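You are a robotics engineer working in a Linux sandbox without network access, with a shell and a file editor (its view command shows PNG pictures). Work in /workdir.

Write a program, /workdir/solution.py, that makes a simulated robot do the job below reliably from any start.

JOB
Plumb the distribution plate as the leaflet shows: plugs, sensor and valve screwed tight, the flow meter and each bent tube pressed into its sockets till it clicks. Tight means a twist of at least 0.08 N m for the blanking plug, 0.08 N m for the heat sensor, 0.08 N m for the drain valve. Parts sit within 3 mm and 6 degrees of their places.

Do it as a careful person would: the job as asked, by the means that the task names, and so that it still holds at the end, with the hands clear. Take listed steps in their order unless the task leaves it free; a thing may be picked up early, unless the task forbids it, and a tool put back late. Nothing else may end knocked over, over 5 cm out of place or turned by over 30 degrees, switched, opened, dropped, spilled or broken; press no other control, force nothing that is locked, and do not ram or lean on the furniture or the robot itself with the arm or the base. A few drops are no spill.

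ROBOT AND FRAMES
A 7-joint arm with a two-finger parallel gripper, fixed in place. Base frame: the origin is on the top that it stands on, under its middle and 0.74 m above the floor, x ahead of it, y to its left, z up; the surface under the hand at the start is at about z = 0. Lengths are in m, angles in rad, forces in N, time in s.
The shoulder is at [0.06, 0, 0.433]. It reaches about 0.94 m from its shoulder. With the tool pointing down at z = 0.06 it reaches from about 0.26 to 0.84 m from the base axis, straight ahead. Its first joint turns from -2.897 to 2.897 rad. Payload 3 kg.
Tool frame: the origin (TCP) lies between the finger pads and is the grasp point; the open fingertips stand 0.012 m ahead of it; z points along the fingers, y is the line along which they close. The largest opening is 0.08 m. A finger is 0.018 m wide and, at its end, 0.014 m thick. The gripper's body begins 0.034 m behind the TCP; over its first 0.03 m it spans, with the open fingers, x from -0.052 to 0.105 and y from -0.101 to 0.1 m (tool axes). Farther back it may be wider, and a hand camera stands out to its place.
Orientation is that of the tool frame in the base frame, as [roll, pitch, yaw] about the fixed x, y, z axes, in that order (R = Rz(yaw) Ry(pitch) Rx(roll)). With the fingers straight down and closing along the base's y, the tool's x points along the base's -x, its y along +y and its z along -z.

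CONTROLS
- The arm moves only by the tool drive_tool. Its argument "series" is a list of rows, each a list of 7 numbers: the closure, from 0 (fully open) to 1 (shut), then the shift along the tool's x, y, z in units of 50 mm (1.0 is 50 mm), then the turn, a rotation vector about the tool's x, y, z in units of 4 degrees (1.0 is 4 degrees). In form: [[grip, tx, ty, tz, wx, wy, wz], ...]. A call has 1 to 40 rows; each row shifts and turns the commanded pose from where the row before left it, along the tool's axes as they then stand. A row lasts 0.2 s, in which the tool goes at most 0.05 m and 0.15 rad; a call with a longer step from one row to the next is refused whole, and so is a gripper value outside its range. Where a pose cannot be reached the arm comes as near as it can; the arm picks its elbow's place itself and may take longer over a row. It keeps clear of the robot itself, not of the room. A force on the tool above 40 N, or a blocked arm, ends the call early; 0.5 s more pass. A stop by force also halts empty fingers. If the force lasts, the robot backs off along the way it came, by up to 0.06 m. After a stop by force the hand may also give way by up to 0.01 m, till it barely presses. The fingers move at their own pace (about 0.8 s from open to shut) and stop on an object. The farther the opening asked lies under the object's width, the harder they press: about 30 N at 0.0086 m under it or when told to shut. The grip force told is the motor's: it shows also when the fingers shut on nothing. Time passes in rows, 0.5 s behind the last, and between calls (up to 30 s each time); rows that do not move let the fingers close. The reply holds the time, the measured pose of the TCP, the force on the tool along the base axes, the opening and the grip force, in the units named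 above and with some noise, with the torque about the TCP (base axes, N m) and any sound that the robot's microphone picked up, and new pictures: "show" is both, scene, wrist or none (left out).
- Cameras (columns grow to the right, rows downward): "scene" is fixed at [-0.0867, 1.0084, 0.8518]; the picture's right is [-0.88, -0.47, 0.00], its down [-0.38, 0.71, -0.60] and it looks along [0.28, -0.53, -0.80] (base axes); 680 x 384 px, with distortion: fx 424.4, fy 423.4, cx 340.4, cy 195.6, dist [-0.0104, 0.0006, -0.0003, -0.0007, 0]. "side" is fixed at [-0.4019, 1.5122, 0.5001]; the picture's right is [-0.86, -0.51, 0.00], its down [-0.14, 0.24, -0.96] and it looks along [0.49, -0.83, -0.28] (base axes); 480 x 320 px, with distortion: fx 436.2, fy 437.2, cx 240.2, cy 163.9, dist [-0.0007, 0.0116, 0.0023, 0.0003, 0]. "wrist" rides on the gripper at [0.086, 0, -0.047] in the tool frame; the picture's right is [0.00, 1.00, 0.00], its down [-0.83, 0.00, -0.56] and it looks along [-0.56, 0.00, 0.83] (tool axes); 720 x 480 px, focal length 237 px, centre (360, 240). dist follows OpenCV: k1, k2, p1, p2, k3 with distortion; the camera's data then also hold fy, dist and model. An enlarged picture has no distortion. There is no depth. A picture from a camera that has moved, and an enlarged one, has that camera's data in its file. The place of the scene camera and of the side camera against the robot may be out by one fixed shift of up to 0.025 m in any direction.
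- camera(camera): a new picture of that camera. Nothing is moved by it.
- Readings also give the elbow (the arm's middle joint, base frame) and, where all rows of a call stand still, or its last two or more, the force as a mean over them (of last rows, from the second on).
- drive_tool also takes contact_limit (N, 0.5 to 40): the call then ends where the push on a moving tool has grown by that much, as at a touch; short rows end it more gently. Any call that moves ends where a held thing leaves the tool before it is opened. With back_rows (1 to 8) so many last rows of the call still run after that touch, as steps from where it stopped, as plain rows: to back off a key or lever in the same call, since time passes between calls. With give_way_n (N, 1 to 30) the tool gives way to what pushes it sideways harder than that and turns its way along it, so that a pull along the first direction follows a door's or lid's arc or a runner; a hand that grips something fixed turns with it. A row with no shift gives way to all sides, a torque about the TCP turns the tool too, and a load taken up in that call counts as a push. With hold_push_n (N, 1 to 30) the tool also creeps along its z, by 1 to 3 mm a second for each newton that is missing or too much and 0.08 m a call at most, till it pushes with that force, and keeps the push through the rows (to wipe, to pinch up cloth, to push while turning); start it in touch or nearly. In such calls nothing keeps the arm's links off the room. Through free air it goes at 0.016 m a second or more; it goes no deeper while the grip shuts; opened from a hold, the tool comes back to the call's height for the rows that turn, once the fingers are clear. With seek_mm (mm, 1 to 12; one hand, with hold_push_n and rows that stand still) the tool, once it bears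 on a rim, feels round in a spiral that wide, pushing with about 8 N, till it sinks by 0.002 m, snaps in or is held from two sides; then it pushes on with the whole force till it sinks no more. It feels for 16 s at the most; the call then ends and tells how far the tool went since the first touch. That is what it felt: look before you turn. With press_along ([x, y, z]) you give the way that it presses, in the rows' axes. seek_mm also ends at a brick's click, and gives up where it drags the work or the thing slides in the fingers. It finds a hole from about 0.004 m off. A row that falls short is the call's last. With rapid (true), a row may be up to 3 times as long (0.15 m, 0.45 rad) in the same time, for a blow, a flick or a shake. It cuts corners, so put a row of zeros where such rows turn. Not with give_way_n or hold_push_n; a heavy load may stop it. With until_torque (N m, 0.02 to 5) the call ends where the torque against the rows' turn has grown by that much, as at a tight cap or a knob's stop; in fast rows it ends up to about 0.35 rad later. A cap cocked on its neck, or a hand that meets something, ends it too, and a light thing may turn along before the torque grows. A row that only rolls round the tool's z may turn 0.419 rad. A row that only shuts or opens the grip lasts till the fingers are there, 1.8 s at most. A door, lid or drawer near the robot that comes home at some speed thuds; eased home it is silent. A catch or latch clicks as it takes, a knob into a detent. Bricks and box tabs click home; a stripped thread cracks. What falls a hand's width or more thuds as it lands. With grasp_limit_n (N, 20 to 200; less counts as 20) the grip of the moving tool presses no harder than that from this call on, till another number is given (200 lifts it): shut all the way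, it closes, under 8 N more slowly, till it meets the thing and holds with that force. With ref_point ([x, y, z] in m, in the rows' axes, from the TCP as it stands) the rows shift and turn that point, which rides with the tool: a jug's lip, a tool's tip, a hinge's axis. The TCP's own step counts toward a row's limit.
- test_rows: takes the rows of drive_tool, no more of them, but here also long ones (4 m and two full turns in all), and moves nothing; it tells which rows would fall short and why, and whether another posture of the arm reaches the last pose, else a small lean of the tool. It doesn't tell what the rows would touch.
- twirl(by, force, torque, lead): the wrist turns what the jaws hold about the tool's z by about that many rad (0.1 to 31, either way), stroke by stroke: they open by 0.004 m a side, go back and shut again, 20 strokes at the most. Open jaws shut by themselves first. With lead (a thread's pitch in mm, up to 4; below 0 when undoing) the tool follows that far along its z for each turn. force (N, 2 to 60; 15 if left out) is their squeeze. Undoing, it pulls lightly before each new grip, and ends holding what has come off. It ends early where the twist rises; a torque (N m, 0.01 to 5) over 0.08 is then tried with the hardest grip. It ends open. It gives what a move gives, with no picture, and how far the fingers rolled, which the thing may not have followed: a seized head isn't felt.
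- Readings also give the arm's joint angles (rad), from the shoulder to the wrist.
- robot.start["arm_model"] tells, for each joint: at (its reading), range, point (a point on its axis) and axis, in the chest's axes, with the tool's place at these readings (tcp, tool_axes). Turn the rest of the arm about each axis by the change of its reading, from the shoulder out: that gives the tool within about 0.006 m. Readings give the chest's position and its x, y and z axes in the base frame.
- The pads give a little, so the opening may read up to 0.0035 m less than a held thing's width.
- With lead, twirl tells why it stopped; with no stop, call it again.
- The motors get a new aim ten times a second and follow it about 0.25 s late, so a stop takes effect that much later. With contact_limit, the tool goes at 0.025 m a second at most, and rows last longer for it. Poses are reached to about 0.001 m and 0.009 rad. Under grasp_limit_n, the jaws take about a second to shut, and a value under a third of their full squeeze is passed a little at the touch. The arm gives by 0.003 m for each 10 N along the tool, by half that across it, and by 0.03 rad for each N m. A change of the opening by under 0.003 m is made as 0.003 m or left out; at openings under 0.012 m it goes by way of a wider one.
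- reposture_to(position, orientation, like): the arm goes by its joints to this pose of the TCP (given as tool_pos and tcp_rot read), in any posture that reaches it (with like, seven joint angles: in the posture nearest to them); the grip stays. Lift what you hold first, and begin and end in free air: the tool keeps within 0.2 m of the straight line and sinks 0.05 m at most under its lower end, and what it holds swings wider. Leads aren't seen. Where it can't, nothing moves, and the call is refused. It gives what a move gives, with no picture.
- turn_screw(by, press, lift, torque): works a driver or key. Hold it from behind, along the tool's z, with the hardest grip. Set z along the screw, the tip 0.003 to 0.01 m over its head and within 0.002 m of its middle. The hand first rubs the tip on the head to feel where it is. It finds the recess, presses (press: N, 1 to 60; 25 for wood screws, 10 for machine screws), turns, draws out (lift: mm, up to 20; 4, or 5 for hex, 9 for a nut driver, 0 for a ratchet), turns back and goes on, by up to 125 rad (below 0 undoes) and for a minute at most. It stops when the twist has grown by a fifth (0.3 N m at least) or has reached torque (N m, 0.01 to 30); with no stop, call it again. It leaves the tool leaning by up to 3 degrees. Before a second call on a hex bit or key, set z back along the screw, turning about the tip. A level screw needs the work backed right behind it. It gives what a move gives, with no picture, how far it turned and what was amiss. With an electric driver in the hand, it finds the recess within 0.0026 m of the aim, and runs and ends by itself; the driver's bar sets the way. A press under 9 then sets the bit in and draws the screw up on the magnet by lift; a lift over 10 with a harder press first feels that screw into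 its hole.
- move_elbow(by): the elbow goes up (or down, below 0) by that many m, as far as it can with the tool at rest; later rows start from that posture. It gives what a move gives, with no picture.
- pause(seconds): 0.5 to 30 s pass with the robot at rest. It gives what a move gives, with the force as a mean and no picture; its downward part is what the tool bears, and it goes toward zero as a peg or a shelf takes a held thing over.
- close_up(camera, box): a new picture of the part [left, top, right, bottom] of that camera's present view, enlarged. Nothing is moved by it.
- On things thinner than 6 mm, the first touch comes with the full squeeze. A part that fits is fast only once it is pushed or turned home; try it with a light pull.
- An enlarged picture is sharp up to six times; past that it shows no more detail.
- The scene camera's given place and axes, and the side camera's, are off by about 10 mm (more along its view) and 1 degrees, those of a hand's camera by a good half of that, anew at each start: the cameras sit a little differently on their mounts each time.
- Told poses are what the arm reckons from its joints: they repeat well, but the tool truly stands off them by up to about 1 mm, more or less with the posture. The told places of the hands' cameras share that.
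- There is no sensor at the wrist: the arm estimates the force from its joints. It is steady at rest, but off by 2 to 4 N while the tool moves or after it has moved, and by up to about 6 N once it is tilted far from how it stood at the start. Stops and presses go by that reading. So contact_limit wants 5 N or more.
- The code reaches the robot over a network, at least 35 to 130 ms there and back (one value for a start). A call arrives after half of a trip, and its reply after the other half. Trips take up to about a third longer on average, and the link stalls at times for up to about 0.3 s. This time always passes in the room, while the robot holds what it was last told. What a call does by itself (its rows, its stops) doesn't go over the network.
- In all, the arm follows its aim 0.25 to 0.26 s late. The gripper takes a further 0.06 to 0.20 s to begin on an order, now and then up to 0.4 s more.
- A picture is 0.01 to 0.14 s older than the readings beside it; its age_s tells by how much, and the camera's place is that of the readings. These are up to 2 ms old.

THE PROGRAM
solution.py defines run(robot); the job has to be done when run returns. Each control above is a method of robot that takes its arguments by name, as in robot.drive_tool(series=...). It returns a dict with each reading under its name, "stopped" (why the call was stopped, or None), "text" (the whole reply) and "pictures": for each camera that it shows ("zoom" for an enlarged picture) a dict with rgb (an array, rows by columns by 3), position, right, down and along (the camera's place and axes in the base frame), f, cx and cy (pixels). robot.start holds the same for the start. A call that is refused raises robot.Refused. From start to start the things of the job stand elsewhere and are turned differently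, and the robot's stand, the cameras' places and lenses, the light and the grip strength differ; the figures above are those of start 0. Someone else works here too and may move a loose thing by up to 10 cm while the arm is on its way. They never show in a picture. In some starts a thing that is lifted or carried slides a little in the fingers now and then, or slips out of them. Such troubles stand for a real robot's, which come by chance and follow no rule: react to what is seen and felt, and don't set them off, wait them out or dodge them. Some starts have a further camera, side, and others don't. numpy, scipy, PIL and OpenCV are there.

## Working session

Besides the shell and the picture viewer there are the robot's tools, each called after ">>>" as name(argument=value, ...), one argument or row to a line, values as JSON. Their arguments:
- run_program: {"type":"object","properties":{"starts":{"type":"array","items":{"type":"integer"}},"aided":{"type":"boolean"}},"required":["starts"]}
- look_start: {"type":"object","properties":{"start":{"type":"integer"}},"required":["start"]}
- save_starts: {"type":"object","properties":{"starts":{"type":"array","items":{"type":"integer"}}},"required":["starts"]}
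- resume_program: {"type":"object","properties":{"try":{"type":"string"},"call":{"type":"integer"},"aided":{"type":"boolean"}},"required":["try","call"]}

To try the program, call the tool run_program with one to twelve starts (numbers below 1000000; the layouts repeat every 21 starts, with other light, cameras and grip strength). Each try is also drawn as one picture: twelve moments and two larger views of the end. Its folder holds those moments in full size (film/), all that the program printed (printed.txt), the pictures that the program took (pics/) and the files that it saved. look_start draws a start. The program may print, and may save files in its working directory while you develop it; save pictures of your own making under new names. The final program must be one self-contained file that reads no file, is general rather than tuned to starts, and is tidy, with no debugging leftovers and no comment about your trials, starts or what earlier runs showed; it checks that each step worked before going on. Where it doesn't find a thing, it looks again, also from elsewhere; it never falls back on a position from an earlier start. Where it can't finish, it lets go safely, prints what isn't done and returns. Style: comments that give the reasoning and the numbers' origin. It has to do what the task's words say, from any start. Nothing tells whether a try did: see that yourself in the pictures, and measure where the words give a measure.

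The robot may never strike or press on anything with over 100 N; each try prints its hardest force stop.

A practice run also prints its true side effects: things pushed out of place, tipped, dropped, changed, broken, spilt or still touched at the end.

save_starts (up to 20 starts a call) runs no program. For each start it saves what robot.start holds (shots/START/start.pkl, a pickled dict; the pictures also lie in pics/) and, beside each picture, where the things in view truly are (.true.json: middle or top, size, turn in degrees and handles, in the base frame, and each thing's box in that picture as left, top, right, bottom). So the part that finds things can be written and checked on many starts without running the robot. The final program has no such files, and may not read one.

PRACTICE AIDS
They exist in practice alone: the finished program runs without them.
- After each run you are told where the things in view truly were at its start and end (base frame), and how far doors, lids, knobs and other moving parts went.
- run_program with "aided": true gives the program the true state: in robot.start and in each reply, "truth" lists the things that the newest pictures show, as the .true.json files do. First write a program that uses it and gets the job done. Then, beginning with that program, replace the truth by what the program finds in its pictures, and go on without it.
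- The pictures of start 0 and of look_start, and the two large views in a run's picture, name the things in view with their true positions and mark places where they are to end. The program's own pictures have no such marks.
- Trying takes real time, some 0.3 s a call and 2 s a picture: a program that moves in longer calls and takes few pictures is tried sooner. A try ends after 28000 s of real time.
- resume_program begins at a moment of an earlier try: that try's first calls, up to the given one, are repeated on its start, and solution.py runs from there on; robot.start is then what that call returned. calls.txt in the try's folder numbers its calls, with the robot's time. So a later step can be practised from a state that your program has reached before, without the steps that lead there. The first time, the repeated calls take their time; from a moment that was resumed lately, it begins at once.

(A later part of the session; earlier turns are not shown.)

```bash
cd /workdir; cat src/50* src/60*
```

```text
# ------------------------------------------------------------------------------------------------
# Finding things in a set of views
# ------------------------------------------------------------------------------------------------

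# Hue and its spread in degrees, then the ranges of saturation and of value (the table is 1), as measured.
COLOURS = {'red': (4, 10, 0.35, 1, 0.3, 9), 'orange': (25, 5, 0.55, 1, 0.4, 9), 'gold': (46, 7, 0.52, 1, 0.45, 9),
           'green': (108, 20, 0.35, 1, 0.3, 9), 'blue': (216, 9, 0.45, 1, 0.3, 9), 'wood': (44, 13, 0.24, 0.62, 0.55, 9),
           'black': (0, 180, 0, 0.3, 0, 0.5), 'white': (0, 180, 0, 0.14, 0.8, 9),
           'silver': (0, 180, 0, 0.45, 0.65, 9), 'steel': (0, 180, 0, 0.2, 0.65, 9)}


def likeness(tones, colour):
    """How well hue, saturation and value suit a colour, from 0 to 1."""
    tones, (hue, spread, *limits) = tones * TONE, COLOURS[colour]
    off = abs((tones[..., 0] - hue + 180) % 360 - 180)
    fits = [(spread - off) / 5, (tones[..., 1] - limits[0]) / 0.15, (limits[1] - tones[..., 1]) / 0.15,
            (tones[..., 2] - limits[2]) / 0.2, (limits[3] - tones[..., 2]) / 0.2]
    return np.clip(1 + np.min(fits, 0), 0, 1)


def colour_support(views, points, colour):
    """For each row of points, the share of its sightings that show the colour."""
    total = count = 0
    for view in views:
        uv = view.pixels(points)
        inside = view.shows(uv)
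        total = total + (likeness(sample(view.tones, uv, cv2.INTER_NEAREST), colour) * inside).mean(1)
        count = count + inside.mean(1)
    return total / (count + 0.2)


def edge_support(view, poses, outline):
    """For each pose, the edge strength under its points, and the share of them within the picture.

    outline holds the points, then as many tangents; one set for each pose or one for all.
    """
    seen = (inv(view.pose) @ poses).astype(np.float32)
    points, tangents = np.split(outline @ seen[:, :3, :3].transpose(0, 2, 1), 2, axis=1)
    points = points + seen[:, None, :3, 3]
    flat = points[..., :2] / np.maximum(points[..., 2:], 0.01)
    field, inside = sample_edges(view.soft_edges, flat * view.f + view.centre.astype(np.float32))
    along = doubled(tangents[..., :2] - flat * tangents[..., 2:])
    return -(field * along).sum(2).mean(1), inside.mean(1)


CHANCE = 0.15       # the edge strength that a contour finds in clutter once it is fitted


def rough_score(kind, poses, views):
    """Edges under the contour times the colour within, over the views that show each pose."""
    directions, contours, worth = kind.looks
    middles = poses[:, :3, :3] @ kind.middle + poses[:, :3, 3]
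    total, count = np.zeros((2, len(poses)))
    for view in views:
        shown = np.flatnonzero(view.shows(view.pixels(middles), -30))
        if len(shown):
            toward = np.einsum('nij,ni->nj', poses[shown, :3, :3], view.eye - middles[shown])
            look = (toward @ directions.T).argmax(1)
            strength, share = edge_support(view, poses[shown], contours[look])
            total[shown] += (strength - CHANCE * share) * np.sqrt(worth[look] / worth.mean())
            count[shown] += share
    return (CHANCE + total / (count + 0.7)) * (0.2 + 0.8 * colour_support(views, carry(poses, kind.marks), kind.colour))


def restful(kind, poses, known):
    """From 1 for poses in which a part can rest, down to 0.5 for those that float, topple or pierce something."""
    skin = carry(poses, kind.skin)
    gap = clearance(known, skin)
    in_hole = (poses[:, 2, 2:3] > 0.98) & (kind.skin[:, 2] < 0.021) & (skin[..., 2] > 0.001)
    pierce = np.where(in_hole, 0, -gap).max(1) - 0.002
    # On every side of its weight, some point of it has to touch something.
    sides = np.array([rot(Z * k * np.pi / 6)[0] for k in range(12)])
    out = (skin - skin.mean(1, keepdims=True)) @ sides.T - 3 * np.maximum(gap - 0.002, 0)[..., None]
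    topple = -out.max(1).min(1)
    return 0.5 + 0.5 * np.exp(-(np.maximum(pierce, 0) / 0.003) ** 2 - (np.maximum(topple, 0) / 0.005) ** 2)


def find_board(model, views, plate):
    """A rack: the place where wood fills its outline and ends there."""
    xs, ys = np.arange(-0.5, 0.5, 0.002), np.arange(-0.3, 0.3, 0.002)
    half = model.shape.half[0]
    wood, count = sum(view.overhead(np.dstack([likeness(view.tones, 'wood'), np.ones(view.size[::-1], np.float32)]),
                                    plate, xs, ys, 2 * half[2]) for view in views).transpose(2, 0, 1)
    size = np.round(half[:2] * 2 / 0.002).astype(int)
    inner, outer = (cv2.boxFilter(wood / (count + 0.1), -1, tuple((size + more).tolist()), normalize=False) for more in (0, 12))
    score = inner / size.prod() - 2 * (outer - inner) / ((size + 12).prod() - size.prod())
    _, best, _, (i, j) = cv2.minMaxLoc(score)
    sigma = np.array([0.004, 0.004, 1e-4, 1e-4, 1e-4, 0.01])
    pose, found, seen = fit_outline(model, shifted(plate, plate[:3, :3] @ [xs[i], ys[j], 0]), views, screen([]), sigma, 0.003)
    if best < 0.25 or found.sum() < 0.3 * seen.sum():
        raise Trouble('a rack does not show clearly')
    return Thing(model, pose)


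def find_leaflet(views, plate):
    """The leaflet behind the plate: its level lines tell its distance and turn, its upright ones the rest."""
    def best(poses, rows):
        outline = np.r_[rows[::4, :3], rows[::4, 3:6]].astype(np.float32)
        strength, share = np.concatenate([np.sum([edge_support(view, some, outline) for view in views], 0)
                                          for some in batches(poses, 500)], 1)
        return poses[np.argsort(-strength / (share + 1))]

    level = abs(LEAFLET.outline[:, 3]) > 0.5
    rough = best(np.array([plate @ frame(rot(Z * yaw), Y * y) for y in np.arange(0.11, 0.33, 0.0015)
                           for yaw in np.arange(-20, 20.1, 0.7) * DEG]), LEAFLET.outline[level & (LEAFLET.outline[:, 0] ** 2 < 0.03)])
    pose = best(np.array([T @ frame(p=X * x) for T in rough[:20] for x in np.arange(-0.2, 0.2, 0.002)]), LEAFLET.outline)[0]
    pose, found, seen = fit_outline(LEAFLET, pose, views, screen([]), np.array([0.004, 0.004, 1e-4, 0.005, 1e-4, 0.02]))
    if found.sum() < 0.25 * seen.sum():
        raise Trouble('the leaflet does not show clearly')
    return Thing(LEAFLET, pose)


def find_bars(views, plate, region, radii):
    """Points where the views agree on two level, parallel edges at a radius to either side.

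    Gives points, directions and strengths for each radius. The views are laid over each other at one
    height after another; only what is at that height stays sharp.
    """
    res, step = 0.002, 15 * DEG
    xs, ys, zs = np.arange(*region[0], res), np.arange(*region[1], res), np.arange(0.007, 0.125, 0.004)
    ways = np.array([rot(Z * k * step)[:2, 0] for k in range(12)], np.float32)
    strength, heading = np.zeros((2, len(radii), len(zs), len(ys), len(xs)), np.uint8)
    for k, z in enumerate(zs):
        field, count = 0, 0.7
        for view in views:
            inside = cv2.erode(view.overhead(np.ones(view.size[::-1], np.float32), plate, xs, ys, z), np.ones((5, 5)))
            field = field + edge_field(view.overhead(view.smooth, plate, xs, ys, z), 3 * view.faint) * inside[..., None]
            count = count + inside
        edges = [sum(slide(edge, way * s) for s in (-2, -1, 0, 1, 2)) / 5
                 for way in ways for edge in [-field @ doubled(way) / count]]
        for n, radius in enumerate(radii):
            pairs = np.array([np.minimum(*(slide(edge, way[::-1] * [side, -side] * radius / res) for side in (1, -1)))
                              for edge, way in zip(edges, ways)])
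            if radius == PLUG.radius:       # a fitting has edges across it too
                pairs = np.minimum(pairs, 0.1 + 2 * np.roll(pairs, 6, 0))
            best = pairs.argmax(0)
            a, b, c = (np.take_along_axis(pairs, (best[None] + i) % 12, 0)[0] for i in (-1, 0, 1))
            strength[n, k] = np.clip(b * 255, 0, 255)
            heading[n, k] = np.round((best + 0.5 * (a - c) / np.minimum(a - 2 * b + c, -1e-6)) * step / DEG) % 180
    bars = {}
    for radius, volume, degrees in zip(radii, strength, heading):
        k, j, i = np.nonzero((volume == maximum_filter(volume, (3, 5, 5))) & (volume > 15))
        turn = degrees[k, j, i] * DEG
        directions = np.c_[np.cos(turn), np.sin(turn), 0 * turn] @ plate[:3, :3].T
        bars[radius] = put(plate, np.c_[xs[i], ys[j], zs[k]]), directions, volume[k, j, i] / 255
    return bars


def slide(image, by):
    return cv2.warpAffine(image, np.array([[1, 0, by[0]], [0, 1, by[1]]]), image.shape[::-1])


def guesses(kind, points, directions, slopes):
    """All poses that lay one of the part's bars on a found one, with the part near enough to the table."""
    laid = []
    for point, along in kind.bars:
        side = Y if abs(along[2]) > 0.5 else np.cross(Z, along)
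        own = inv(frame(np.c_[along, side, np.cross(along, side)], point))
        rolls = [0] if kind.screwed and along[2] else np.arange(24) * 15 * DEG
        laid += [frame(rot(Z * flip) @ rot(Y * slope) @ rot(X * roll)) @ own
                 for flip in (0, np.pi) for slope in slopes for roll in rolls]
    laid = np.array(laid)
    depth = np.concatenate([(some[:, 2, :3] @ kind.skin.T).min(1) + some[:, 2, 3] for some in batches(laid, 2000)])
    poses = [np.zeros((0, 4, 4))]
    for point, along in zip(points, directions):
        lowest = point[2] + depth
        poses.append(frame(np.c_[along, np.cross(Z, along), Z], point) @ laid[(lowest > -0.006) & (lowest < 0.045)])
    return np.concatenate(poses).astype(np.float32)


def climb(kind, poses, views, rounds=7):
    """Lets each pose wander to a better score, in ever smaller random steps."""
    chance = np.random.default_rng(0)
    swing_size = min(0.25, 0.005 / kind.size)
    for size in np.geomspace(1, 0.3, rounds):
        steps = chance.normal(size=(len(poses), 16, 6)) * (chance.random((len(poses), 16, 6)) < 0.5)
        steps[:, 0] = 0
        turn = Rotation.from_rotvec(steps[..., 3:].reshape(-1, 3) * swing_size * size).as_matrix()
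        moves = np.tile(np.eye(4), (len(turn), 1, 1))
        moves[:, :3, :3] = turn
        moves[:, :3, 3] = steps[..., :3].reshape(-1, 3) * 0.002 * size + kind.middle - turn @ kind.middle
        tries = poses[:, None] @ moves.reshape(-1, 16, 4, 4)
        scores = rough_score(kind, tries.reshape(-1, 4, 4), views).reshape(-1, 16)
        poses = tries[np.arange(len(poses)), scores.argmax(1)]
    return poses, scores.max(1)


def signature(kind, poses):
    """Numbers that are alike for poses that look alike."""
    ends = carry(poses, np.outer([0, 0.02], Z) if kind.screwed else kind.marks[[0, -1]])
    return np.c_[ends.mean(1), abs(ends[:, 0] - ends[:, 1]) / 2, carry(poses, [kind.middle + Z * 0.01])[:, 0]]


def judge(kind, pose, views, known, reach=0.0012):
    """Fits a pose to the views, and scores it by what shows of it past the known things."""
    near = [view for view in views if view.shows(view.pixels(put(pose, kind.marks))).any()]
    if not near:
        return 0.0, pose
    pose, found, seen = fit_outline(kind, pose, near, screen(known), reach * np.array([2] * 3 + [80] * 3), reach)
    whole = kind.looks[2].mean()
    edges = (found - CHANCE * seen) @ (1 / np.sqrt(seen * whole + 1e-9)) / (np.minimum(3 * seen / whole, 1).sum() + 0.3)
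    colour = colour_support(near, put(pose, kind.marks)[None], kind.colour)[0]
    return (CHANCE + edges) * (0.2 + 0.8 * min(1, colour / 0.6)) * restful(kind, pose[None], known)[0], pose


def best_first(rows):
    return sorted(rows, key=lambda row: -row[0])


def find_kind(kind, count, bars, views, known, slopes=(0,)):
    """Poses for a sort of part, at places that differ, as rows of score and pose."""
    points, directions, strength = (column[clearance(known, bars[0]) > 0.003] for column in bars)
    if len(points) == 0:
        return []
    tint = colour_support(views, points[:, None] + (Z * 0.008 if kind is SENSOR else 0), kind.colour)
    seeds = spread_out(points, np.argsort(-strength * (0.1 + tint)), 0.005,
                       (100 * count if kind.screwed else 60) // int(np.sqrt(len(slopes))))
    poses = guesses(kind, points[seeds], directions[seeds], slopes)
    if len(poses) == 0:
        return []
    scores = np.concatenate([rough_score(kind, some, views) for some in batches(poses, 2000)])
    poses = poses[np.argsort(-scores)[:6000]].astype(float)
    poses = poses[spread_out(signature(kind, poses), np.arange(len(poses)), 0.004, 400)]
    scores = rough_score(kind, poses, views) * restful(kind, poses, known)
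    poses, scores = climb(kind, poses[spread_out(signature(kind, poses), np.argsort(-scores), 0.006, 60)], views)
    scores *= restful(kind, poses, known)
    found = best_first(judge(kind, poses[i], views, known)
                       for i in spread_out(signature(kind, poses), np.argsort(-scores), 0.005, 2 + 4 * count))
    # A fit may have settled on one side's edges only; a wider reach sets that right.
    found = best_first(found + [judge(kind, pose, views, known, 0.003) for _, pose in found[:2]])
    places = np.array([put(pose, kind.middle) for _, pose in found])
    return [found[i] for i in spread_out(places, np.arange(len(found)), 0.012 if kind.screwed else 0.02, len(found))]

# ------------------------------------------------------------------------------------------------
# Looking round
# ------------------------------------------------------------------------------------------------

# The survey: a spot in the plate's frame, the hand's spin, and the camera's distance. Each part of
# the table round the plate shows from three or more sides; the near views look into the gaps
# between the plate and the racks.
SURVEY = [(0, 0, 0, 0.34), (0, 0.02, -1.3, 0.34), (-0.16, 0.03, -1.3, 0.22), (-0.22, 0.05, -1.3, 0.34),
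          (-0.25, -0.03, 0, 0.34), (-0.2, -0.08, 1.5, 0.34), (-0.16, -0.04, 1.8, 0.22), (0.02, 0.02, 1.5, 0.34),
          (0, -0.05, 2.9, 0.34), (0.12, -0.13, 2.6, 0.34), (0.25, -0.03, 3.1, 0.34), (0.4, 0.02, 2.7, 0.34),
          (0.33, 0.1, 1.3, 0.34), (0.16, 0.14, 0, 0.34), (0.17, 0.03, -0.6, 0.22), (0.36, 0.12, -1.3, 0.34)]
REGION = (-0.42, 0.54), (-0.36, 0.32)       # where parts may lie, in the plate's frame
# Till the table has been seen: anything up to 0.11 m high, and a leaflet of any width close behind the plate.
UNSEEN = Model([box([-1, -1, 0], [1, 1, 0.11]), box([-1, 0, -0.16], [1, 0.302, 0], frame(rot(X * 62 * DEG), Y * 0.17))])


def viewpoint(target, away, spin, slant, ahead):
    """The hand's pose that shows the target under a slant from the vertical, and at an angle ahead of the fingers."""
    x, y = target[:2] - SHOULDER
    facing = rot(Z * (np.arctan2(y, x) + spin))
    R = facing @ rot(-Y * (slant - ahead)) @ hand_down(0)
    return frame(R, target - facing @ [np.sin(slant), 0, -np.cos(slant)] * away - R @ CAMERA[:3, 3])


class Cell:
    """The robot with what it knows of its table."""

    def __init__(self, robot):
        self.robot, self.arm = robot, Arm(robot)
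        self.seat, self.plate = Seat(), None
        self.fixtures, self.loose, self.fitted = [], [], []
        self.waiting = []           # parts that cannot be moved till others are out of their way
        self.chance, self.restless = np.random.default_rng(0), 0.0      # a repeated try varies its grip

    def things(self, *but):
        return [thing for thing in self.fixtures + self.fitted + self.loose if thing not in but]

    def snap(self, points, margin=8):
        """An enlarged picture from the hand's camera that holds the points."""
        whole = View({'rgb': np.zeros((*PICTURE[::-1], 0)), 'f': FOCAL, 'cx': CENTRE[0], 'cy': CENTRE[1]},
                     self.seat.place(self.arm.pose))
        uv = np.clip(whole.pixels(np.asarray(points)), 0, PICTURE)
        half = PICTURE / 2 * np.clip(((np.ptp(uv, axis=0) + 2 * margin) / PICTURE).max(), 1 / 6, 1)
        middle = np.clip((uv.min(0) + uv.max(0)) / 2, half, PICTURE - half)
        return self.snap_box(np.r_[middle - half, middle + half])

    def snap_box(self, corners):
        picture = self.robot.close_up(camera='wrist', box=np.round(corners).astype(int).tolist())['pictures']['zoom']
        return View(picture, self.seat.place(self.arm.pose), self.arm.pose, self.arm.width)

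    def vantages(self, target, away):
        """Clear poses within reach that show the target, with their spins and slants.

        Close to the robot's foot only far and slanting views are to be had, so these fill up a short list.
        """
        rows = np.array([(spin, slant * DEG, ahead * DEG) for spin in np.arange(SPIN_LOW + 0.25, SPIN_HIGH - 0.2, 0.3)
                         for slant, ahead in ((8, 12), (20, 20), (32, 32), (40, 22), (50, 22), (45, 10))])
        points, found = np.r_[PALM_SKIN, finger_skin(self.arm.width)], []
        for more in 1, 1.3, 1.6:
            hands = np.array([viewpoint(target, away * more, *row) for row in rows])
            good = (room_at(self.arm, self.things(), hands) > 0.1) & (least_gap(self.things(), hands, points) > 0.015)
            found.append((hands[good], rows[good, 0], rows[good, 1]))
            if good.sum() >= 12:
                break
        return [np.concatenate(column) for column in zip(*found)]

    def tour(self, stops):
        """Pictures of the table from the stops, which are given as in SURVEY."""
        views = []
        for x, y, spin, away in stops:
            hands, spins, slants = self.vantages(put(self.plate, [x, y, 0]), away)
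            if len(hands):
                travel(self.arm, hands[np.argmin(abs(spins - spin) + 1.5 * abs(slants - 20 * DEG))], self.things())
                views.append(self.snap_box([120, 0, 600, 320]))     # the part of the picture above the fingers
        return views

    def find_plate(self):
        """The plate's rough place from the fixed camera, bettered with the hand's."""
        picture = self.robot.camera(camera='scene')['pictures']['scene']
        pose = frame(np.c_[picture['right'], picture['down'], picture['along']], picture['position'])
        _, self.plate = search_plate(View(picture, pose))
        self.fixtures = [STAND, Thing(WALL, self.plate), Thing(UNSEEN, self.plate)]
        for view in self.tour([(0, -0.02, 0, 0.4)]):
            score, self.plate = match_plate(view, self.plate, 0.1, np.arange(-6, 7) * DEG, 0.003)
            if score > 0.35:
                return
        raise Trouble('the plate was not found')

    def survey(self):
        """Calibrates the hand's camera on the plate, and finds the racks and the leaflet. Gives the views."""
        self.find_plate()
        self.fixtures = [STAND, Thing(WALL, self.plate), Thing(UNSEEN, self.plate)]
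        views = self.tour(SURVEY)
        self.seat, self.plate = calibrate(views, self.plate)
        self.fixtures = [STAND, Thing(WALL, self.plate), Thing(PLATE, self.plate), find_leaflet(views, self.plate),
                         *[find_board(model, views, self.plate) for model in BOARDS]]
        return views

    def look_round(self, part, count=3):
        """Close pictures of a part and what is near it, from sides that differ and are not hidden."""
        kind, target = part.model, put(part.pose, part.model.middle)
        hands, spins, _ = self.vantages(target, 0.2 + kind.size / 2)
        if not len(hands):
            raise Trouble(f'the {kind.name} cannot be looked at')
        eyes = carry(hands, CAMERA[None, :3, 3])[:, 0]
        points, others = put(part.pose, kind.skin[::len(kind.skin) // 30]), self.things(part)
        merit = np.array([1 - hides(others, points, eye).mean() for eye in eyes]) - 0.03 * abs(spins - polar(self.arm.pose)[5])
        sights, chosen = unit(target - eyes), []
        for _ in range(count):
            parted = np.min([np.minimum(length(sights - sights[i]), 0.7) for i in chosen] or [0], 0)
            chosen.append(np.argmax(merit + 1.5 * parted))
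        views = []
        for i in sorted(chosen, key=lambda i: spins[i], reverse=bool(spins[chosen].mean() < polar(self.arm.pose)[5])):
            travel(self.arm, hands[i], self.things())
            views.append(self.snap(target + np.r_[np.eye(3)[:2], -np.eye(3)[:2]] * (kind.size + 0.06)))
        return views
```

```bash
cd /workdir; cat src/70*; cat dev/q1.py dev/q3.py dev/util.py dev/exp_head.py dev/d1.py dev/sub.py
```

```text
# ------------------------------------------------------------------------------------------------
# Choosing how to hold a part. Costs are in rough units of one extra move of a part.
# ------------------------------------------------------------------------------------------------

PLAY = 0.004            # on either side of a part between the open fingers
STANDOFF = 0.05         # the hand comes and goes straight along its fingers for this far
MOST_TILT = 65 * DEG
TIP_GAP, PALM_GAP = 0.0012, 0.0035      # arm and sight err by about 1 mm; the palm's shape is less sure
PALM_CORNERS = PALM_SKIN[ConvexHull(PALM_SKIN).vertices]
IN_THE_WAY = 1.2        # the cost of clearing one loose part away first
# Where on the pads a hold may lie (tool x and z), and the cost. The corners reach what lies flat.
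PAD_SPOTS = [(0, 0.003, 0), (0, 0.0075, 0.1), (0.006, 0.0085, 0.3), (-0.006, 0.0085, 0.3)]

Grip = namedtuple('Grip', 'hand hold width rough')          # the hand and the hold in the part's frame
Move = namedtuple('Move', 'cost grip turn goal blockers')


def hand_skin(openings):
    """Points on the hand at each opening, and the gap that each point should keep."""
    tips = finger_skin(openings)
    points = np.concatenate([tips, np.broadcast_to(PALM_SKIN, (len(tips), *PALM_SKIN.shape))], 1)
    return points, np.r_[np.full(tips.shape[1], TIP_GAP), np.full(len(PALM_SKIN), PALM_GAP)]


def backed(hands, by=STANDOFF):
    return hands @ frame(p=-Z * by)


def lifted(poses, by):
    return frame(p=Z * by) @ poses


def ride(poses, points):
    """Each set of points under its own pose."""
    return points @ poses[:, :3, :3].transpose(0, 2, 1) + poses[:, None, :3, 3]


def tilt(hands):
    return np.arccos(np.clip(-hands[..., 2, 2], -1, 1))


def squeeze(slack, ample=0.004):
    """The cost of a narrow margin; no margin at all rules a pose out."""
    return np.where(slack < 0, np.inf, 0.4 * (1 - np.minimum(slack / ample, 1)) ** 2)


def leaning(ups, widths):
    """The tilts of hands, given the third rows of their poses; endless if too great or if the hand is in the table."""
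    angle = np.arccos(np.clip(-ups[:, 2], -1, 1))
    tip = ups[:, 3] + 0.012 * ups[:, 2] - 0.009 * abs(ups[:, 0]) - (widths / 2 + PLAY + 0.014) * abs(ups[:, 1])
    angle[(angle > MOST_TILT) | (tip < TIP_GAP)] = np.inf
    for some in batches(np.flatnonzero(np.isfinite(angle)), 10000):
        angle[some[(ups[some, :3] @ PALM_CORNERS.T).min(1) + ups[some, 3] < PALM_GAP]] = np.inf
    return angle


class Grips:
    """All ways to take a part where it is: its holds, with the hand at any pitch and any spot of the pads.

    A round part counts as lying in any of its turns, which begin with a level x axis.
    """

    def __init__(self, part):
        kind, self.part, self.turns = part.model, part, np.eye(4)[None]
        if kind.screwed:
            self.turns = frame(rot(Z * np.arctan2(-part.pose[2, 0], part.pose[2, 1]))) @ kind.turns
        frames, widths, costs = (np.array(column) for column in zip(*kind.holds))
        # To stand up what lies takes nearly all the pitch that the hand's shape allows.
        pitches = np.arange(0, 360, 5 if lean(part.pose) > 10 * DEG else 7.5 if kind.screwed else 15) * DEG
        ways = np.array([frame(rot(Y * pitch)) @ frame(p=[-x, 0, -z]) for pitch in pitches for x, z, _ in PAD_SPOTS])
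        tilts = np.array([leaning((up @ frames @ ways).transpose(1, 0, 2).reshape(-1, 4), np.repeat(widths, len(ways)))
                          for up in (part.pose @ self.turns)[:, 2]])
        usable = np.flatnonzero(np.isfinite(tilts).any(0))
        holds, way = np.divmod(usable, len(ways))
        self.tilts, self.hands = tilts[:, usable], frames[holds] @ ways[way]
        self.holds, self.widths, self.rough = holds, widths[holds], costs[holds] >= ROUGH
        lever = length((frames[:, :3, 3] - kind.skin.mean(0))[:, :2])
        self.costs = (costs + 3 * lever)[holds] + np.array(PAD_SPOTS)[way % len(PAD_SPOTS), 2]
        self.kind, self.starts = kind, part.pose @ self.turns

    def __getitem__(self, i):
        return Grip(self.hands[i], self.kind.holds[self.holds[i]][0], self.widths[i], self.rough[i])

    def axial(self):
        """The grips in which a roll of the hand turns the part about its own axis."""
        return (tilt(self.hands) < DEG) & (length(self.hands[:, :2, 3]) < 0.001) & ~self.rough

    def fits(self, some):
        """Whether the shut hand touches the part with its pads only."""
        points = ride(self.hands[some], hand_skin(self.widths[some])[0])
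        return distance([Thing(self.kind, np.eye(4))], points, 0.001).min(1) > -0.0008

    def blindness(self, some):
        """From 0 to 1, how little the hand's camera sees of the part's feet."""
        rim = np.array([rot(Z * k * np.pi / 4) @ [0.0075, 0, 0.002] for k in range(8)])
        points = np.tile((self.kind.feet[:, None] + rim).reshape(-1, 3), (len(some), 1, 1))
        in_hand = ride(np.linalg.inv(self.hands[some]), points)
        eyes = np.broadcast_to(carry(self.hands[some], CAMERA[None, :3, 3]), points.shape)
        seen = ~self.kind.shape.hides(points.reshape(-1, 3), eyes).reshape(len(some), -1)
        ahead = put(inv(CAMERA), in_hand)
        seen &= (abs(ahead[..., :2]) * FOCAL < ahead[..., 2:] * (CENTRE - 15)).all(-1)
        for width in np.unique(self.widths[some]):
            rows = self.widths[some] == width
            seen[rows] &= ~Shape(fingers(width)).hides(in_hand[rows].reshape(-1, 3), CAMERA[:3, 3]).reshape(rows.sum(), -1)
        # A foot seen from straight above tells little, even where nothing covers it.
        slant = length(unit(eyes - points)[..., :2])
        share = np.minimum((seen * np.minimum(slant / 0.3, 1)).reshape(len(some), -1, 8).sum(2) / 4, 1)
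        return 1 - 0.85 * share.max(1) - 0.15 * share.min(1)


def access(cell, part, poses, hands, widths):
    """What it costs to take or leave the part at each pose with each hand, and which loose parts are in the way."""
    skin, gaps = hand_skin(np.minimum(widths + 2 * PLAY, OPEN))
    others = [thing for thing in cell.loose if thing is not part]
    slack, loose_slack = np.full(len(hands), 0.004), np.full((len(hands), len(others)), 0.004)
    alive = np.arange(len(hands))
    for back, up in (0, 0), (STANDOFF, 0), (0, 0.025), (0, 0.06), (STANDOFF, 0.05):
        points = ride(lifted(backed(hands[alive], back), up), skin[alive])
        slack[alive] = np.minimum(slack[alive], (clearance(cell.fixtures + cell.fitted, points, 0.008) - gaps).min(1))
        points, alive = points[slack[alive] >= 0], alive[slack[alive] >= 0]
        if not len(alive):
            break
        # The part may touch its neighbours where it lies, but it must not be caught under one.
        load = carry(lifted(poses[alive], up / 2), part.model.skin[::3])
        for k, thing in enumerate(others):
            if length(hands[alive, :3, 3] - thing.pose[:3, 3]).min() < 0.35:
                near = np.minimum((distance([thing], points, 0.009) - gaps).min(1) - 0.001,
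                                  3 * (distance([thing], load, 0.001).min(1) + 0.001))
                loose_slack[alive, k] = np.minimum(loose_slack[alive, k], near)
    room = np.full(len(hands), -1.0)
    if len(alive):
        stations = np.concatenate([hands[alive], backed(hands[alive]), lifted(backed(hands[alive]), 0.09)])
        room[alive] = room_at(cell.arm, cell.fixtures, stations).reshape(3, -1).min(0)
    blocked = loose_slack < 0
    slack = np.minimum(slack, np.where(blocked, 1, loose_slack).min(1, initial=1))
    clearing = np.where(blocked, [np.inf if thing in cell.waiting else IN_THE_WAY + 2 * lean(thing.model.rests[0]) for thing in others], 0).sum(1)
    return (squeeze(slack) + squeeze(room - 0.04, 0.3) + clearing,
            [{thing for thing, flag in zip(others, row) if flag} for row in blocked])


def plan_move(cell, grips, goals, extra, limit, exact=False):
    """The cheapest way, under limit, to bring a part to one of the goals; None if there is none.

    extra is a further cost for each grip. An exact move wants an upright hand and the feet in sight.
    The grips are tried in the order of their tilts' cost, till the rest cannot beat the best so far.
    """
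    part, starts = grips.part, grips.starts
    if not len(goals) or np.all(extra >= limit):
        return None
    ending = leaning(goals[0, 2] @ grips.hands, grips.widths)       # the goals differ in spot and heading only
    bound = grips.costs + extra + (1.0 if exact else 0.3) * ending + 0.3 * grips.tilts
    bound += cell.chance.random(bound.shape) * cell.restless
    order = np.argsort(bound, axis=None)[:min(np.isfinite(bound).sum(), 9000)]
    best, ends = None, {}
    for turn, some in (np.unravel_index(chunk, bound.shape) for chunk in batches(order, 60)):
        if bound[turn[0], some[0]] >= limit:
            break
        costs = bound[turn, some] + (0.6 * grips.blindness(some) if exact else 0)
        keep = (costs < limit) & grips.fits(some)
        if not keep.any():
            continue
        turn, some, costs = turn[keep], some[keep], costs[keep]
        taking, blockers = access(cell, part, starts[turn], starts[turn] @ grips.hands[some], grips.widths[some])
        for k in np.argsort(costs + taking):
            if costs[k] + taking[k] >= limit:
                break
            g = some[k]
            if g not in ends:
                leaving, more = access(cell, part, goals, goals @ grips.hands[g], np.full(len(goals), grips.widths[g]))
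                ends[g] = leaving.min(), goals[leaving.argmin()], more[leaving.argmin()]
            cost = costs[k] + taking[k] + ends[g][0]
            if cost < limit:
                best, limit = Move(cost, grips[g], grips.turns[turn[k]], ends[g][1], blockers[k] | ends[g][2]), cost - 0.06
    return best


def open_spots(cell, part):
    """Two spots of the table with much room round them, well within reach."""
    size = part.model.size
    grid = np.array([[x, y, 0] for x in np.arange(-0.36, 0.4, 0.02) for y in np.arange(-0.33 + size, 0.2, 0.02)])
    spots = put(cell.plate, grid) * [1, 1, 0]
    free = np.min([distance(cell.things(part), spots + Z * z, 0.25) for z in (0.01, 0.04, 0.08)], 0) - size
    merit = (np.minimum(free, 0.1) - 0.6 * np.maximum(abs(length(spots[:, :2] - SHOULDER) - 0.53) - 0.1, 0)
             - 0.03 * length(spots - part.pose[:3, 3]))
    return spots[spread_out(spots, np.argsort(-merit), 0.08, 2)]


def parking(kind, pose, spots):
    """The pose, with the part's middle over each spot, at all headings."""
    pose = shifted(pose, -put(pose, kind.middle) * [1, 1, 0])
    return np.array([frame(rot(Z * k * np.pi / 6), spot) @ pose for spot in spots for k in range(12)])


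def on_table(kind, pose):
    return shifted(pose, -Z * put(pose, kind.skin)[:, 2].min())


def height_of_weight(kind, pose):
    return put(on_table(kind, pose), kind.skin.mean(0))[2]


def landings(kind, rest):
    """Poses in which a part can be let go so that it ends in the rest, each with a cost.

    The hand cannot pitch by a full quarter turn close to the table. So the part may still lean, by
    two thirds of the angle at which it would tip, and may fall the last few mm.
    """
    poses = [(rest, 0)]
    for side in 1, -1:
        for angle in side * np.array([3, 6, 12, 18]) * DEG:
            near, nearer = (height_of_weight(kind, rest @ frame(rot(X * angle * k))) for k in (1.6, 1.4))
            if near <= nearer:
                break
            poses.append((on_table(kind, rest @ frame(rot(X * angle))), 0.2 + 2 * abs(angle)))
    return sorted([(lifted(pose, drop), cost + 120 * drop) for pose, cost in poses for drop in (0, 0.003, 0.006)],
                  key=lambda row: row[1])


def plan_fitting(cell, grips, place):
    """The move that takes a part to its place at once, if one is to be had."""
    extra = np.where(grips.axial(), 0, np.inf) if grips.kind.screwed else 0.0
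    return plan_move(cell, grips, place @ grips.kind.turns, extra, 5, exact=True)


def plan_standing(cell, grips, limit=9):
    """A move that stands a part up at an open spot, if it can stand."""
    kind, best = grips.kind, None
    if lean(kind.rests[0]) < DEG and limit > 1:
        spots = open_spots(cell, grips.part)
        for pose, cost in landings(kind, kind.rests[0])[:1 if lean(grips.starts[0]) < 10 * DEG else None]:
            extra = np.where(grips.rough, np.inf, 1 + cost)
            best = plan_move(cell, grips, parking(kind, pose, spots), extra, best.cost - 0.1 if best else limit) or best
    return best


def plan_lying(cell, grips, limit, useful=lambda pose: True):
    """A move that lays a part down at an open spot, in a pose that is useful."""
    kind, now = grips.kind, on_table(grips.kind, grips.starts[0])
    rests = sorted([rest for rest in kind.rests if 60 * DEG < lean(rest) < 100 * DEG], key=lambda rest: -rest[2, :3] @ now[2, :3])
    options = [(pose, np.where(grips.rough, np.inf, 1.5 + cost)) for rest in rests[:2] for pose, cost in landings(kind, rest)]
    if lean(now) < 120 * DEG and height_of_weight(kind, now) < height_of_weight(kind, rests[0]) + 0.008:
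        options.insert(0, (lifted(now, 0.002), 1.5))
    spots, tries = open_spots(cell, grips.part), 0
    for pose, extra in options:
        goals = parking(kind, pose, spots)
        while tries < 12 and (move := plan_move(cell, grips, goals, extra, limit)):
            if useful(move.goal):
                return move
            tries += 1
            goals = goals[(np.array([apart(goal, move.goal) for goal in goals]) > [0.07, 40 * DEG]).any(1)]
    return None


def plan_aside(cell, part):
    """A move that takes a part out of the way."""
    grips = Grips(part)
    move = plan_standing(cell, grips) or plan_lying(cell, grips, 9)
    if not move:
        raise Trouble(f'no way to move the {part.model.name} aside')
    return move


def plan_step(cell, part, place):
    """The next move toward fitting a part, and whether it is the last: else it is parked for a better grip."""
    def grips_at(pose):
        grips = Grips(Thing(part.model, pose))
        grips.part = part
        return grips

    def useful(pose):
        settled = max(part.model.rests, key=lambda rest: rest[2, :3] @ pose[2, :3])
        pose = pose @ frame(swing(settled[2, :3], pose[2, :3]))
        grips = grips_at(on_table(part.model, pose))
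        return lean(settled) < DEG or plan_standing(cell, grips, 4.5) or plan_fitting(cell, grips, place)

    grips = Grips(part)
    direct = plan_fitting(cell, grips, place)
    parked = plan_standing(cell, grips, direct.cost - 0.1 if direct else 9)
    if direct and parked:
        later = plan_fitting(cell, grips_at(parked.goal), place)
        if not later or parked.cost + later.cost > direct.cost:
            parked = None
    if not (direct or parked) or (parked or direct).blockers:
        parked = plan_lying(cell, grips, (parked or direct).cost - 1.5 if parked or direct else 9, useful) or parked
    if not (direct or parked):
        raise Trouble(f'no way to take hold of the {part.model.name}')
    return parked or direct, not parked
import os;os.environ['OMP_NUM_THREADS']=os.environ['OPENBLAS_NUM_THREADS']='1'
from util import *
A=pickle.load(open('close_e,plug.pkl','rb'))
for f in 'close_meter,or.pkl','close_meter,se.pkl':
    B=pickle.load(open(f,'rb'));keys={(r[0],r[1]) for r in B}
    A=[r for r in A if (r[0],r[1]) not in keys]+B
def world(s):
    d,c=load(s)
    c.loose=[Thing([k for k in KINDS if k.name==r[1]][0],r[6] if r[5] else true_pose(r[7])) for r in A if r[0]==s]
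    for t in d['truth']:
        k=kind_of(t)
        if not any(p.model is k and length(put(p.pose,k.middle)-t['centre'])<.04 for p in c.loose): c.loose.append(Thing(k,true_pose(t)))
    return c
def settle(kind,pose):
    r=max(kind.rests,key=lambda rest: rest[2, :3] @ pose[2, :3]);return on_table(kind,pose @ frame(swing(r[2, :3], pose[2, :3])))
def say(m,part):
    if not m: return '-'
    h=part.pose@m.turn@m.grip.hand;e=m.goal@m.grip.hand
    return '%.2f t%d/%d'%(m.cost,tilt(h)/DEG,tilt(e)/DEG)+(' lean%d'%(lean(m.goal)/DEG) if lean(m.goal)>.1 else '')+(' rough' if m.grip.rough else '')+''.join(' !'+b.model.name[:6] for b in m.blockers)
def one(s):
    c=world(s);o=[];t0=time.time()
    for kind,place in STEPS:
        t=time.time();part=[p for p in c.loose if p.model is kind][0];g=Grips(kind);P=c.plate@place
        m=plan_fitting(c,part,g,P);p=plan_parking(c,part,g,(m.cost-.3) if m else 8)
        if not m or m.cost>.7 or p or time.time()-t>4: o.append('%s(%d) %s'%(kind.name.split()[kind.screwed or kind is METER],lean(part.pose)/DEG,say(m,part))+(' P '+say(p,part) if p else '')+(' %ds'%(time.time()-t) if time.time()-t>4 else ''))
        c.loose.remove(part);c.fitted.append(Thing(kind,P))
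    return '%d %ds | '%(s,time.time()-t0)+' | '.join(o)
if __name__=='__main__':
  for r in pmap(one,list(map(int,sys.argv[1:])) or STARTS): print(r,flush=True)
from q1 import *
def nm(k): return k.name.split()[k.screwed or k is METER]
def one(s):
    c=world(s);o=[];t0=time.time();n=0
    for kind,place in STEPS:
        if not any(p.model is kind for p in c.loose): o.append('NO '+kind.name);continue
        t=time.time();part=[p for p in c.loose if p.model is kind][0];P=c.plate@place;l=[]
        for it in range(7):
            c.waiting=[]
            try: m,last=plan_step(c,part,P)
            except Trouble as e: l.append('FAIL');break
            p=part
            while m and m.blockers:
                l.append('[%s]'%say(m,p));c.waiting.append(p);p=min(m.blockers,key=lambda b:-b.model.size);last=False
                try: m=plan_aside(c,p)
                except Trouble: m=None
            if not m: l.append('STUCK '+nm(p.model));break
            l.append(('' if p is part else nm(p.model)+':')+say(m,p));p.pose=m.goal if last else settle(p.model,m.goal);n+=1
            if last: break
        if len(l)>1 or l==['FAIL'] or m.cost>.8: o.append(nm(kind)+' '+' > '.join(l)+(' %ds'%(time.time()-t) if time.time()-t>15 else ''))
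        c.loose.remove(part);c.fitted.append(Thing(kind,P))
    return '%d %ds n%d | '%(s,time.time()-t0,n)+' | '.join(o)
for r in pmap(one,list(map(int,sys.argv[1:])) or STARTS): print(r,flush=True)
from lib import *
import pickle,time,glob,json,sys
np.set_printoptions(suppress=True,linewidth=200,precision=2)
def unpack(p,seat=Seat()):
    return View({**p,'rgb':cv2.imdecode(p['rgb'],1)},seat.place(p['hand']),p['hand'],p.get('opening',0.08))
def save(name,ims,cols,sc=1):
    h=max(x.shape[0] for x in ims);w=max(x.shape[1] for x in ims);b=[]
    for x in ims:
        if x.ndim==2: x=np.dstack([x]*3)
        y=np.zeros((h,w,3),np.uint8);y[:x.shape[0],:x.shape[1]]=np.clip(x,0,255)
        b.append(y if sc==1 else cv2.resize(y,None,fx=sc,fy=sc,interpolation=cv2.INTER_AREA if sc<1 else cv2.INTER_CUBIC))
    while len(b)%cols: b.append(np.zeros_like(b[0]))
    cv2.imwrite('/workdir/pics/'+name+'.png',np.vstack([np.hstack(b[i:i+cols]) for i in range(0,len(b),cols)])[...,::-1])
def draw(view,model,T,im=None,col=(255,0,255),hidden=None,sc=1):
    im=(view.rgb.copy() if sc==1 else cv2.resize(view.rgb,None,fx=sc,fy=sc,interpolation=cv2.INTER_CUBIC)) if im is None else im
    p,t,w=model.contour(put(inv(T),view.eye))
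    if hidden is not None and len(p):
        k=~hidden(put(T,p),view);p,t=p[k],t[k]
    for a,b in zip(view.pixels(put(T,p-t*.0004)),view.pixels(put(T,p+t*.0004))):
        if abs(a).max()<5000 and abs(b).max()<5000: cv2.line(im,tuple((((a+.5)*sc-.5)*16).astype(int).tolist()),tuple((((b+.5)*sc-.5)*16).astype(int).tolist()),col,1,cv2.LINE_AA,4)
    return im
def nohide(p,v): return np.zeros(len(p),bool)
def kind_of(t):
    return [k for k in KINDS if k.name==t['name'].replace('bent ','')][0]
def true_pose(t):
    k=kind_of(t);H=[T for kk,T in STEPS if kk is k][0]
    R=rot(Z*t['yaw']*DEG)@H[:3,:3]
    return frame(R,[*t['centre'][:2],t['foot_top_z'][0]])
def crop(v,k,T,size=240,hidden=None,txt=''):
    c=v.pixels(put(T,k.middle));h=max(20,length(k.shape.high-k.middle)*1.35*v.f/put(inv(v.pose),put(T,k.middle))[2]);z=size/2/h
    M=np.array([[z,0,size/2-z*c[0]],[0,z,size/2-z*c[1]]])
    w=View(dict(rgb=cv2.warpAffine(v.rgb,M,(size,size),flags=cv2.INTER_CUBIC),f=v.f*z,cx=0,cy=0),v.pose,v.hand,v.opening);w.centre=M@[*v.centre,1]
    im=draw(w,k,T,hidden=hidden);cv2.putText(im,txt,(2,14),0,.5,(255,255,0),1);return im
def bestviews(V,k,T):
    p=put(T,k.middle)
    return sorted([v for v in V if v.shows(v.pixels(p),15)],key=lambda v:length(v.eye-p))
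class Fake:
    class Refused(Exception): pass
    def __init__(s,start): s.start=start
def load(s,run=None):
    f=sorted(glob.glob(f'/workdir/runs/{run or "01[89]"}_start{s}/data.pkl'))[-1]
    d=pickle.load(open(f,'rb'));c=Cell(Fake(d['start']));c.seat.camera,c.seat.drift=d['seat'];c.plate=d['plate']
    c.fixtures=[Thing(m,p) for m,p in zip([STAND.model,WALL,PLATE,LEAFLET]+BOARDS,d['fix'])]
    return d,c
STARTS=[s for s in range(21,42) if glob.glob(f'/workdir/runs/01[89]_start{s}/data.pkl')]
def error(k,T,truth):
    tr=[t for t in truth if kind_of(t) is k]
    def cen(T):
        H=[P for kk,P in STEPS if kk is k][0][:3,:3];s=k.skin@H.T;return put(T,((s.min(0)+s.max(0))/2)@H)
    return min((length(cen(T)-t['centre'])*1e3,abs(lean(T)/DEG-t['tilt'])) for t in tr)
def pmap(f,xs):
    import multiprocessing as mp
    cv2.setNumThreads(1)
    with mp.Pool(2) as p:
        for r in p.imap(f,xs): yield r
np.set_printoptions(suppress=True,linewidth=200,precision=2)
import pickle,time
def err6(a,T):
    return np.r_[(a.pose[:3,3]-T[:3,3]),rotvec(a.pose[:3,:3]@T[:3,:3].T)]*1e3
def pack(v):
    return dict(rgb=cv2.imencode('.png',v.rgb)[1],f=v.f,cx=v.centre[0]+.5,cy=v.centre[1]+.5,hand=v.hand,opening=v.opening)
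class Spy:
    def __init__(s,r): s.r=r;s.truth={};s.Refused=r.Refused;s.start=r.start;s.see(r.start)
    def see(s,r):
        for t in r.get('truth',[]) or []:
            s.truth[(t['name'],)+tuple(np.round(t['centre'][:2],2)) if t['name']=='blanking plug' else t['name']]=t
    def __getattr__(s,n):
        def f(**k):
            r=getattr(s.r,n)(**k);s.see(r);return r
        return f
def run(robot):
    t0=time.time();robot=Spy(robot);c=Cell(robot)
    V=c.survey();print('survey',len(V),time.time()-t0,c.arm.reply['t'])
    out=dict(pics=[pack(v) for v in V],seat=(c.seat.camera,c.seat.drift),plate=c.plate,fix=[f.pose for f in c.fixtures],close=[],start={k:v for k,v in robot.start.items() if k!='pictures'})
    truth=[t for t in robot.truth.values() if any(k.name==t['name'].replace('bent ','') for k in KINDS)]
    for t in truth:
        k=[k for k in KINDS if k.name==t['name'].replace('bent ','')][0];H=[T for kk,T in STEPS if kk is k][0]
        T=frame(rot(Z*t['yaw']*DEG)@H[:3,:3]);T[:3,3]=t['centre']-T[:3,:3]@k.middle
        c.loose.append(Thing(k,T))
    out['truth']=truth
    for t,p in zip(truth,c.loose):
        try: out['close'].append((t,[pack(v) for v in c.look_round(p)]))
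        except Trouble as e: print(t['name'],e)
    out['after']=list(robot.truth.values())
    print(len(truth),time.time()-t0,c.arm.reply['t'])
    pickle.dump(out,open('data.pkl','wb'))
def sub(f,a,b):
    f='/workdir/'+f;s=open(f).read();assert a in s,(f,a);open(f,'w').write(s.replace(a,b))
def cut(f,a,b,new):
    f='/workdir/'+f;s=open(f).read();i=s.index(a);j=s.index(b,i) if b else len(s);open(f,'w').write(s[:i]+new+s[j:])
```

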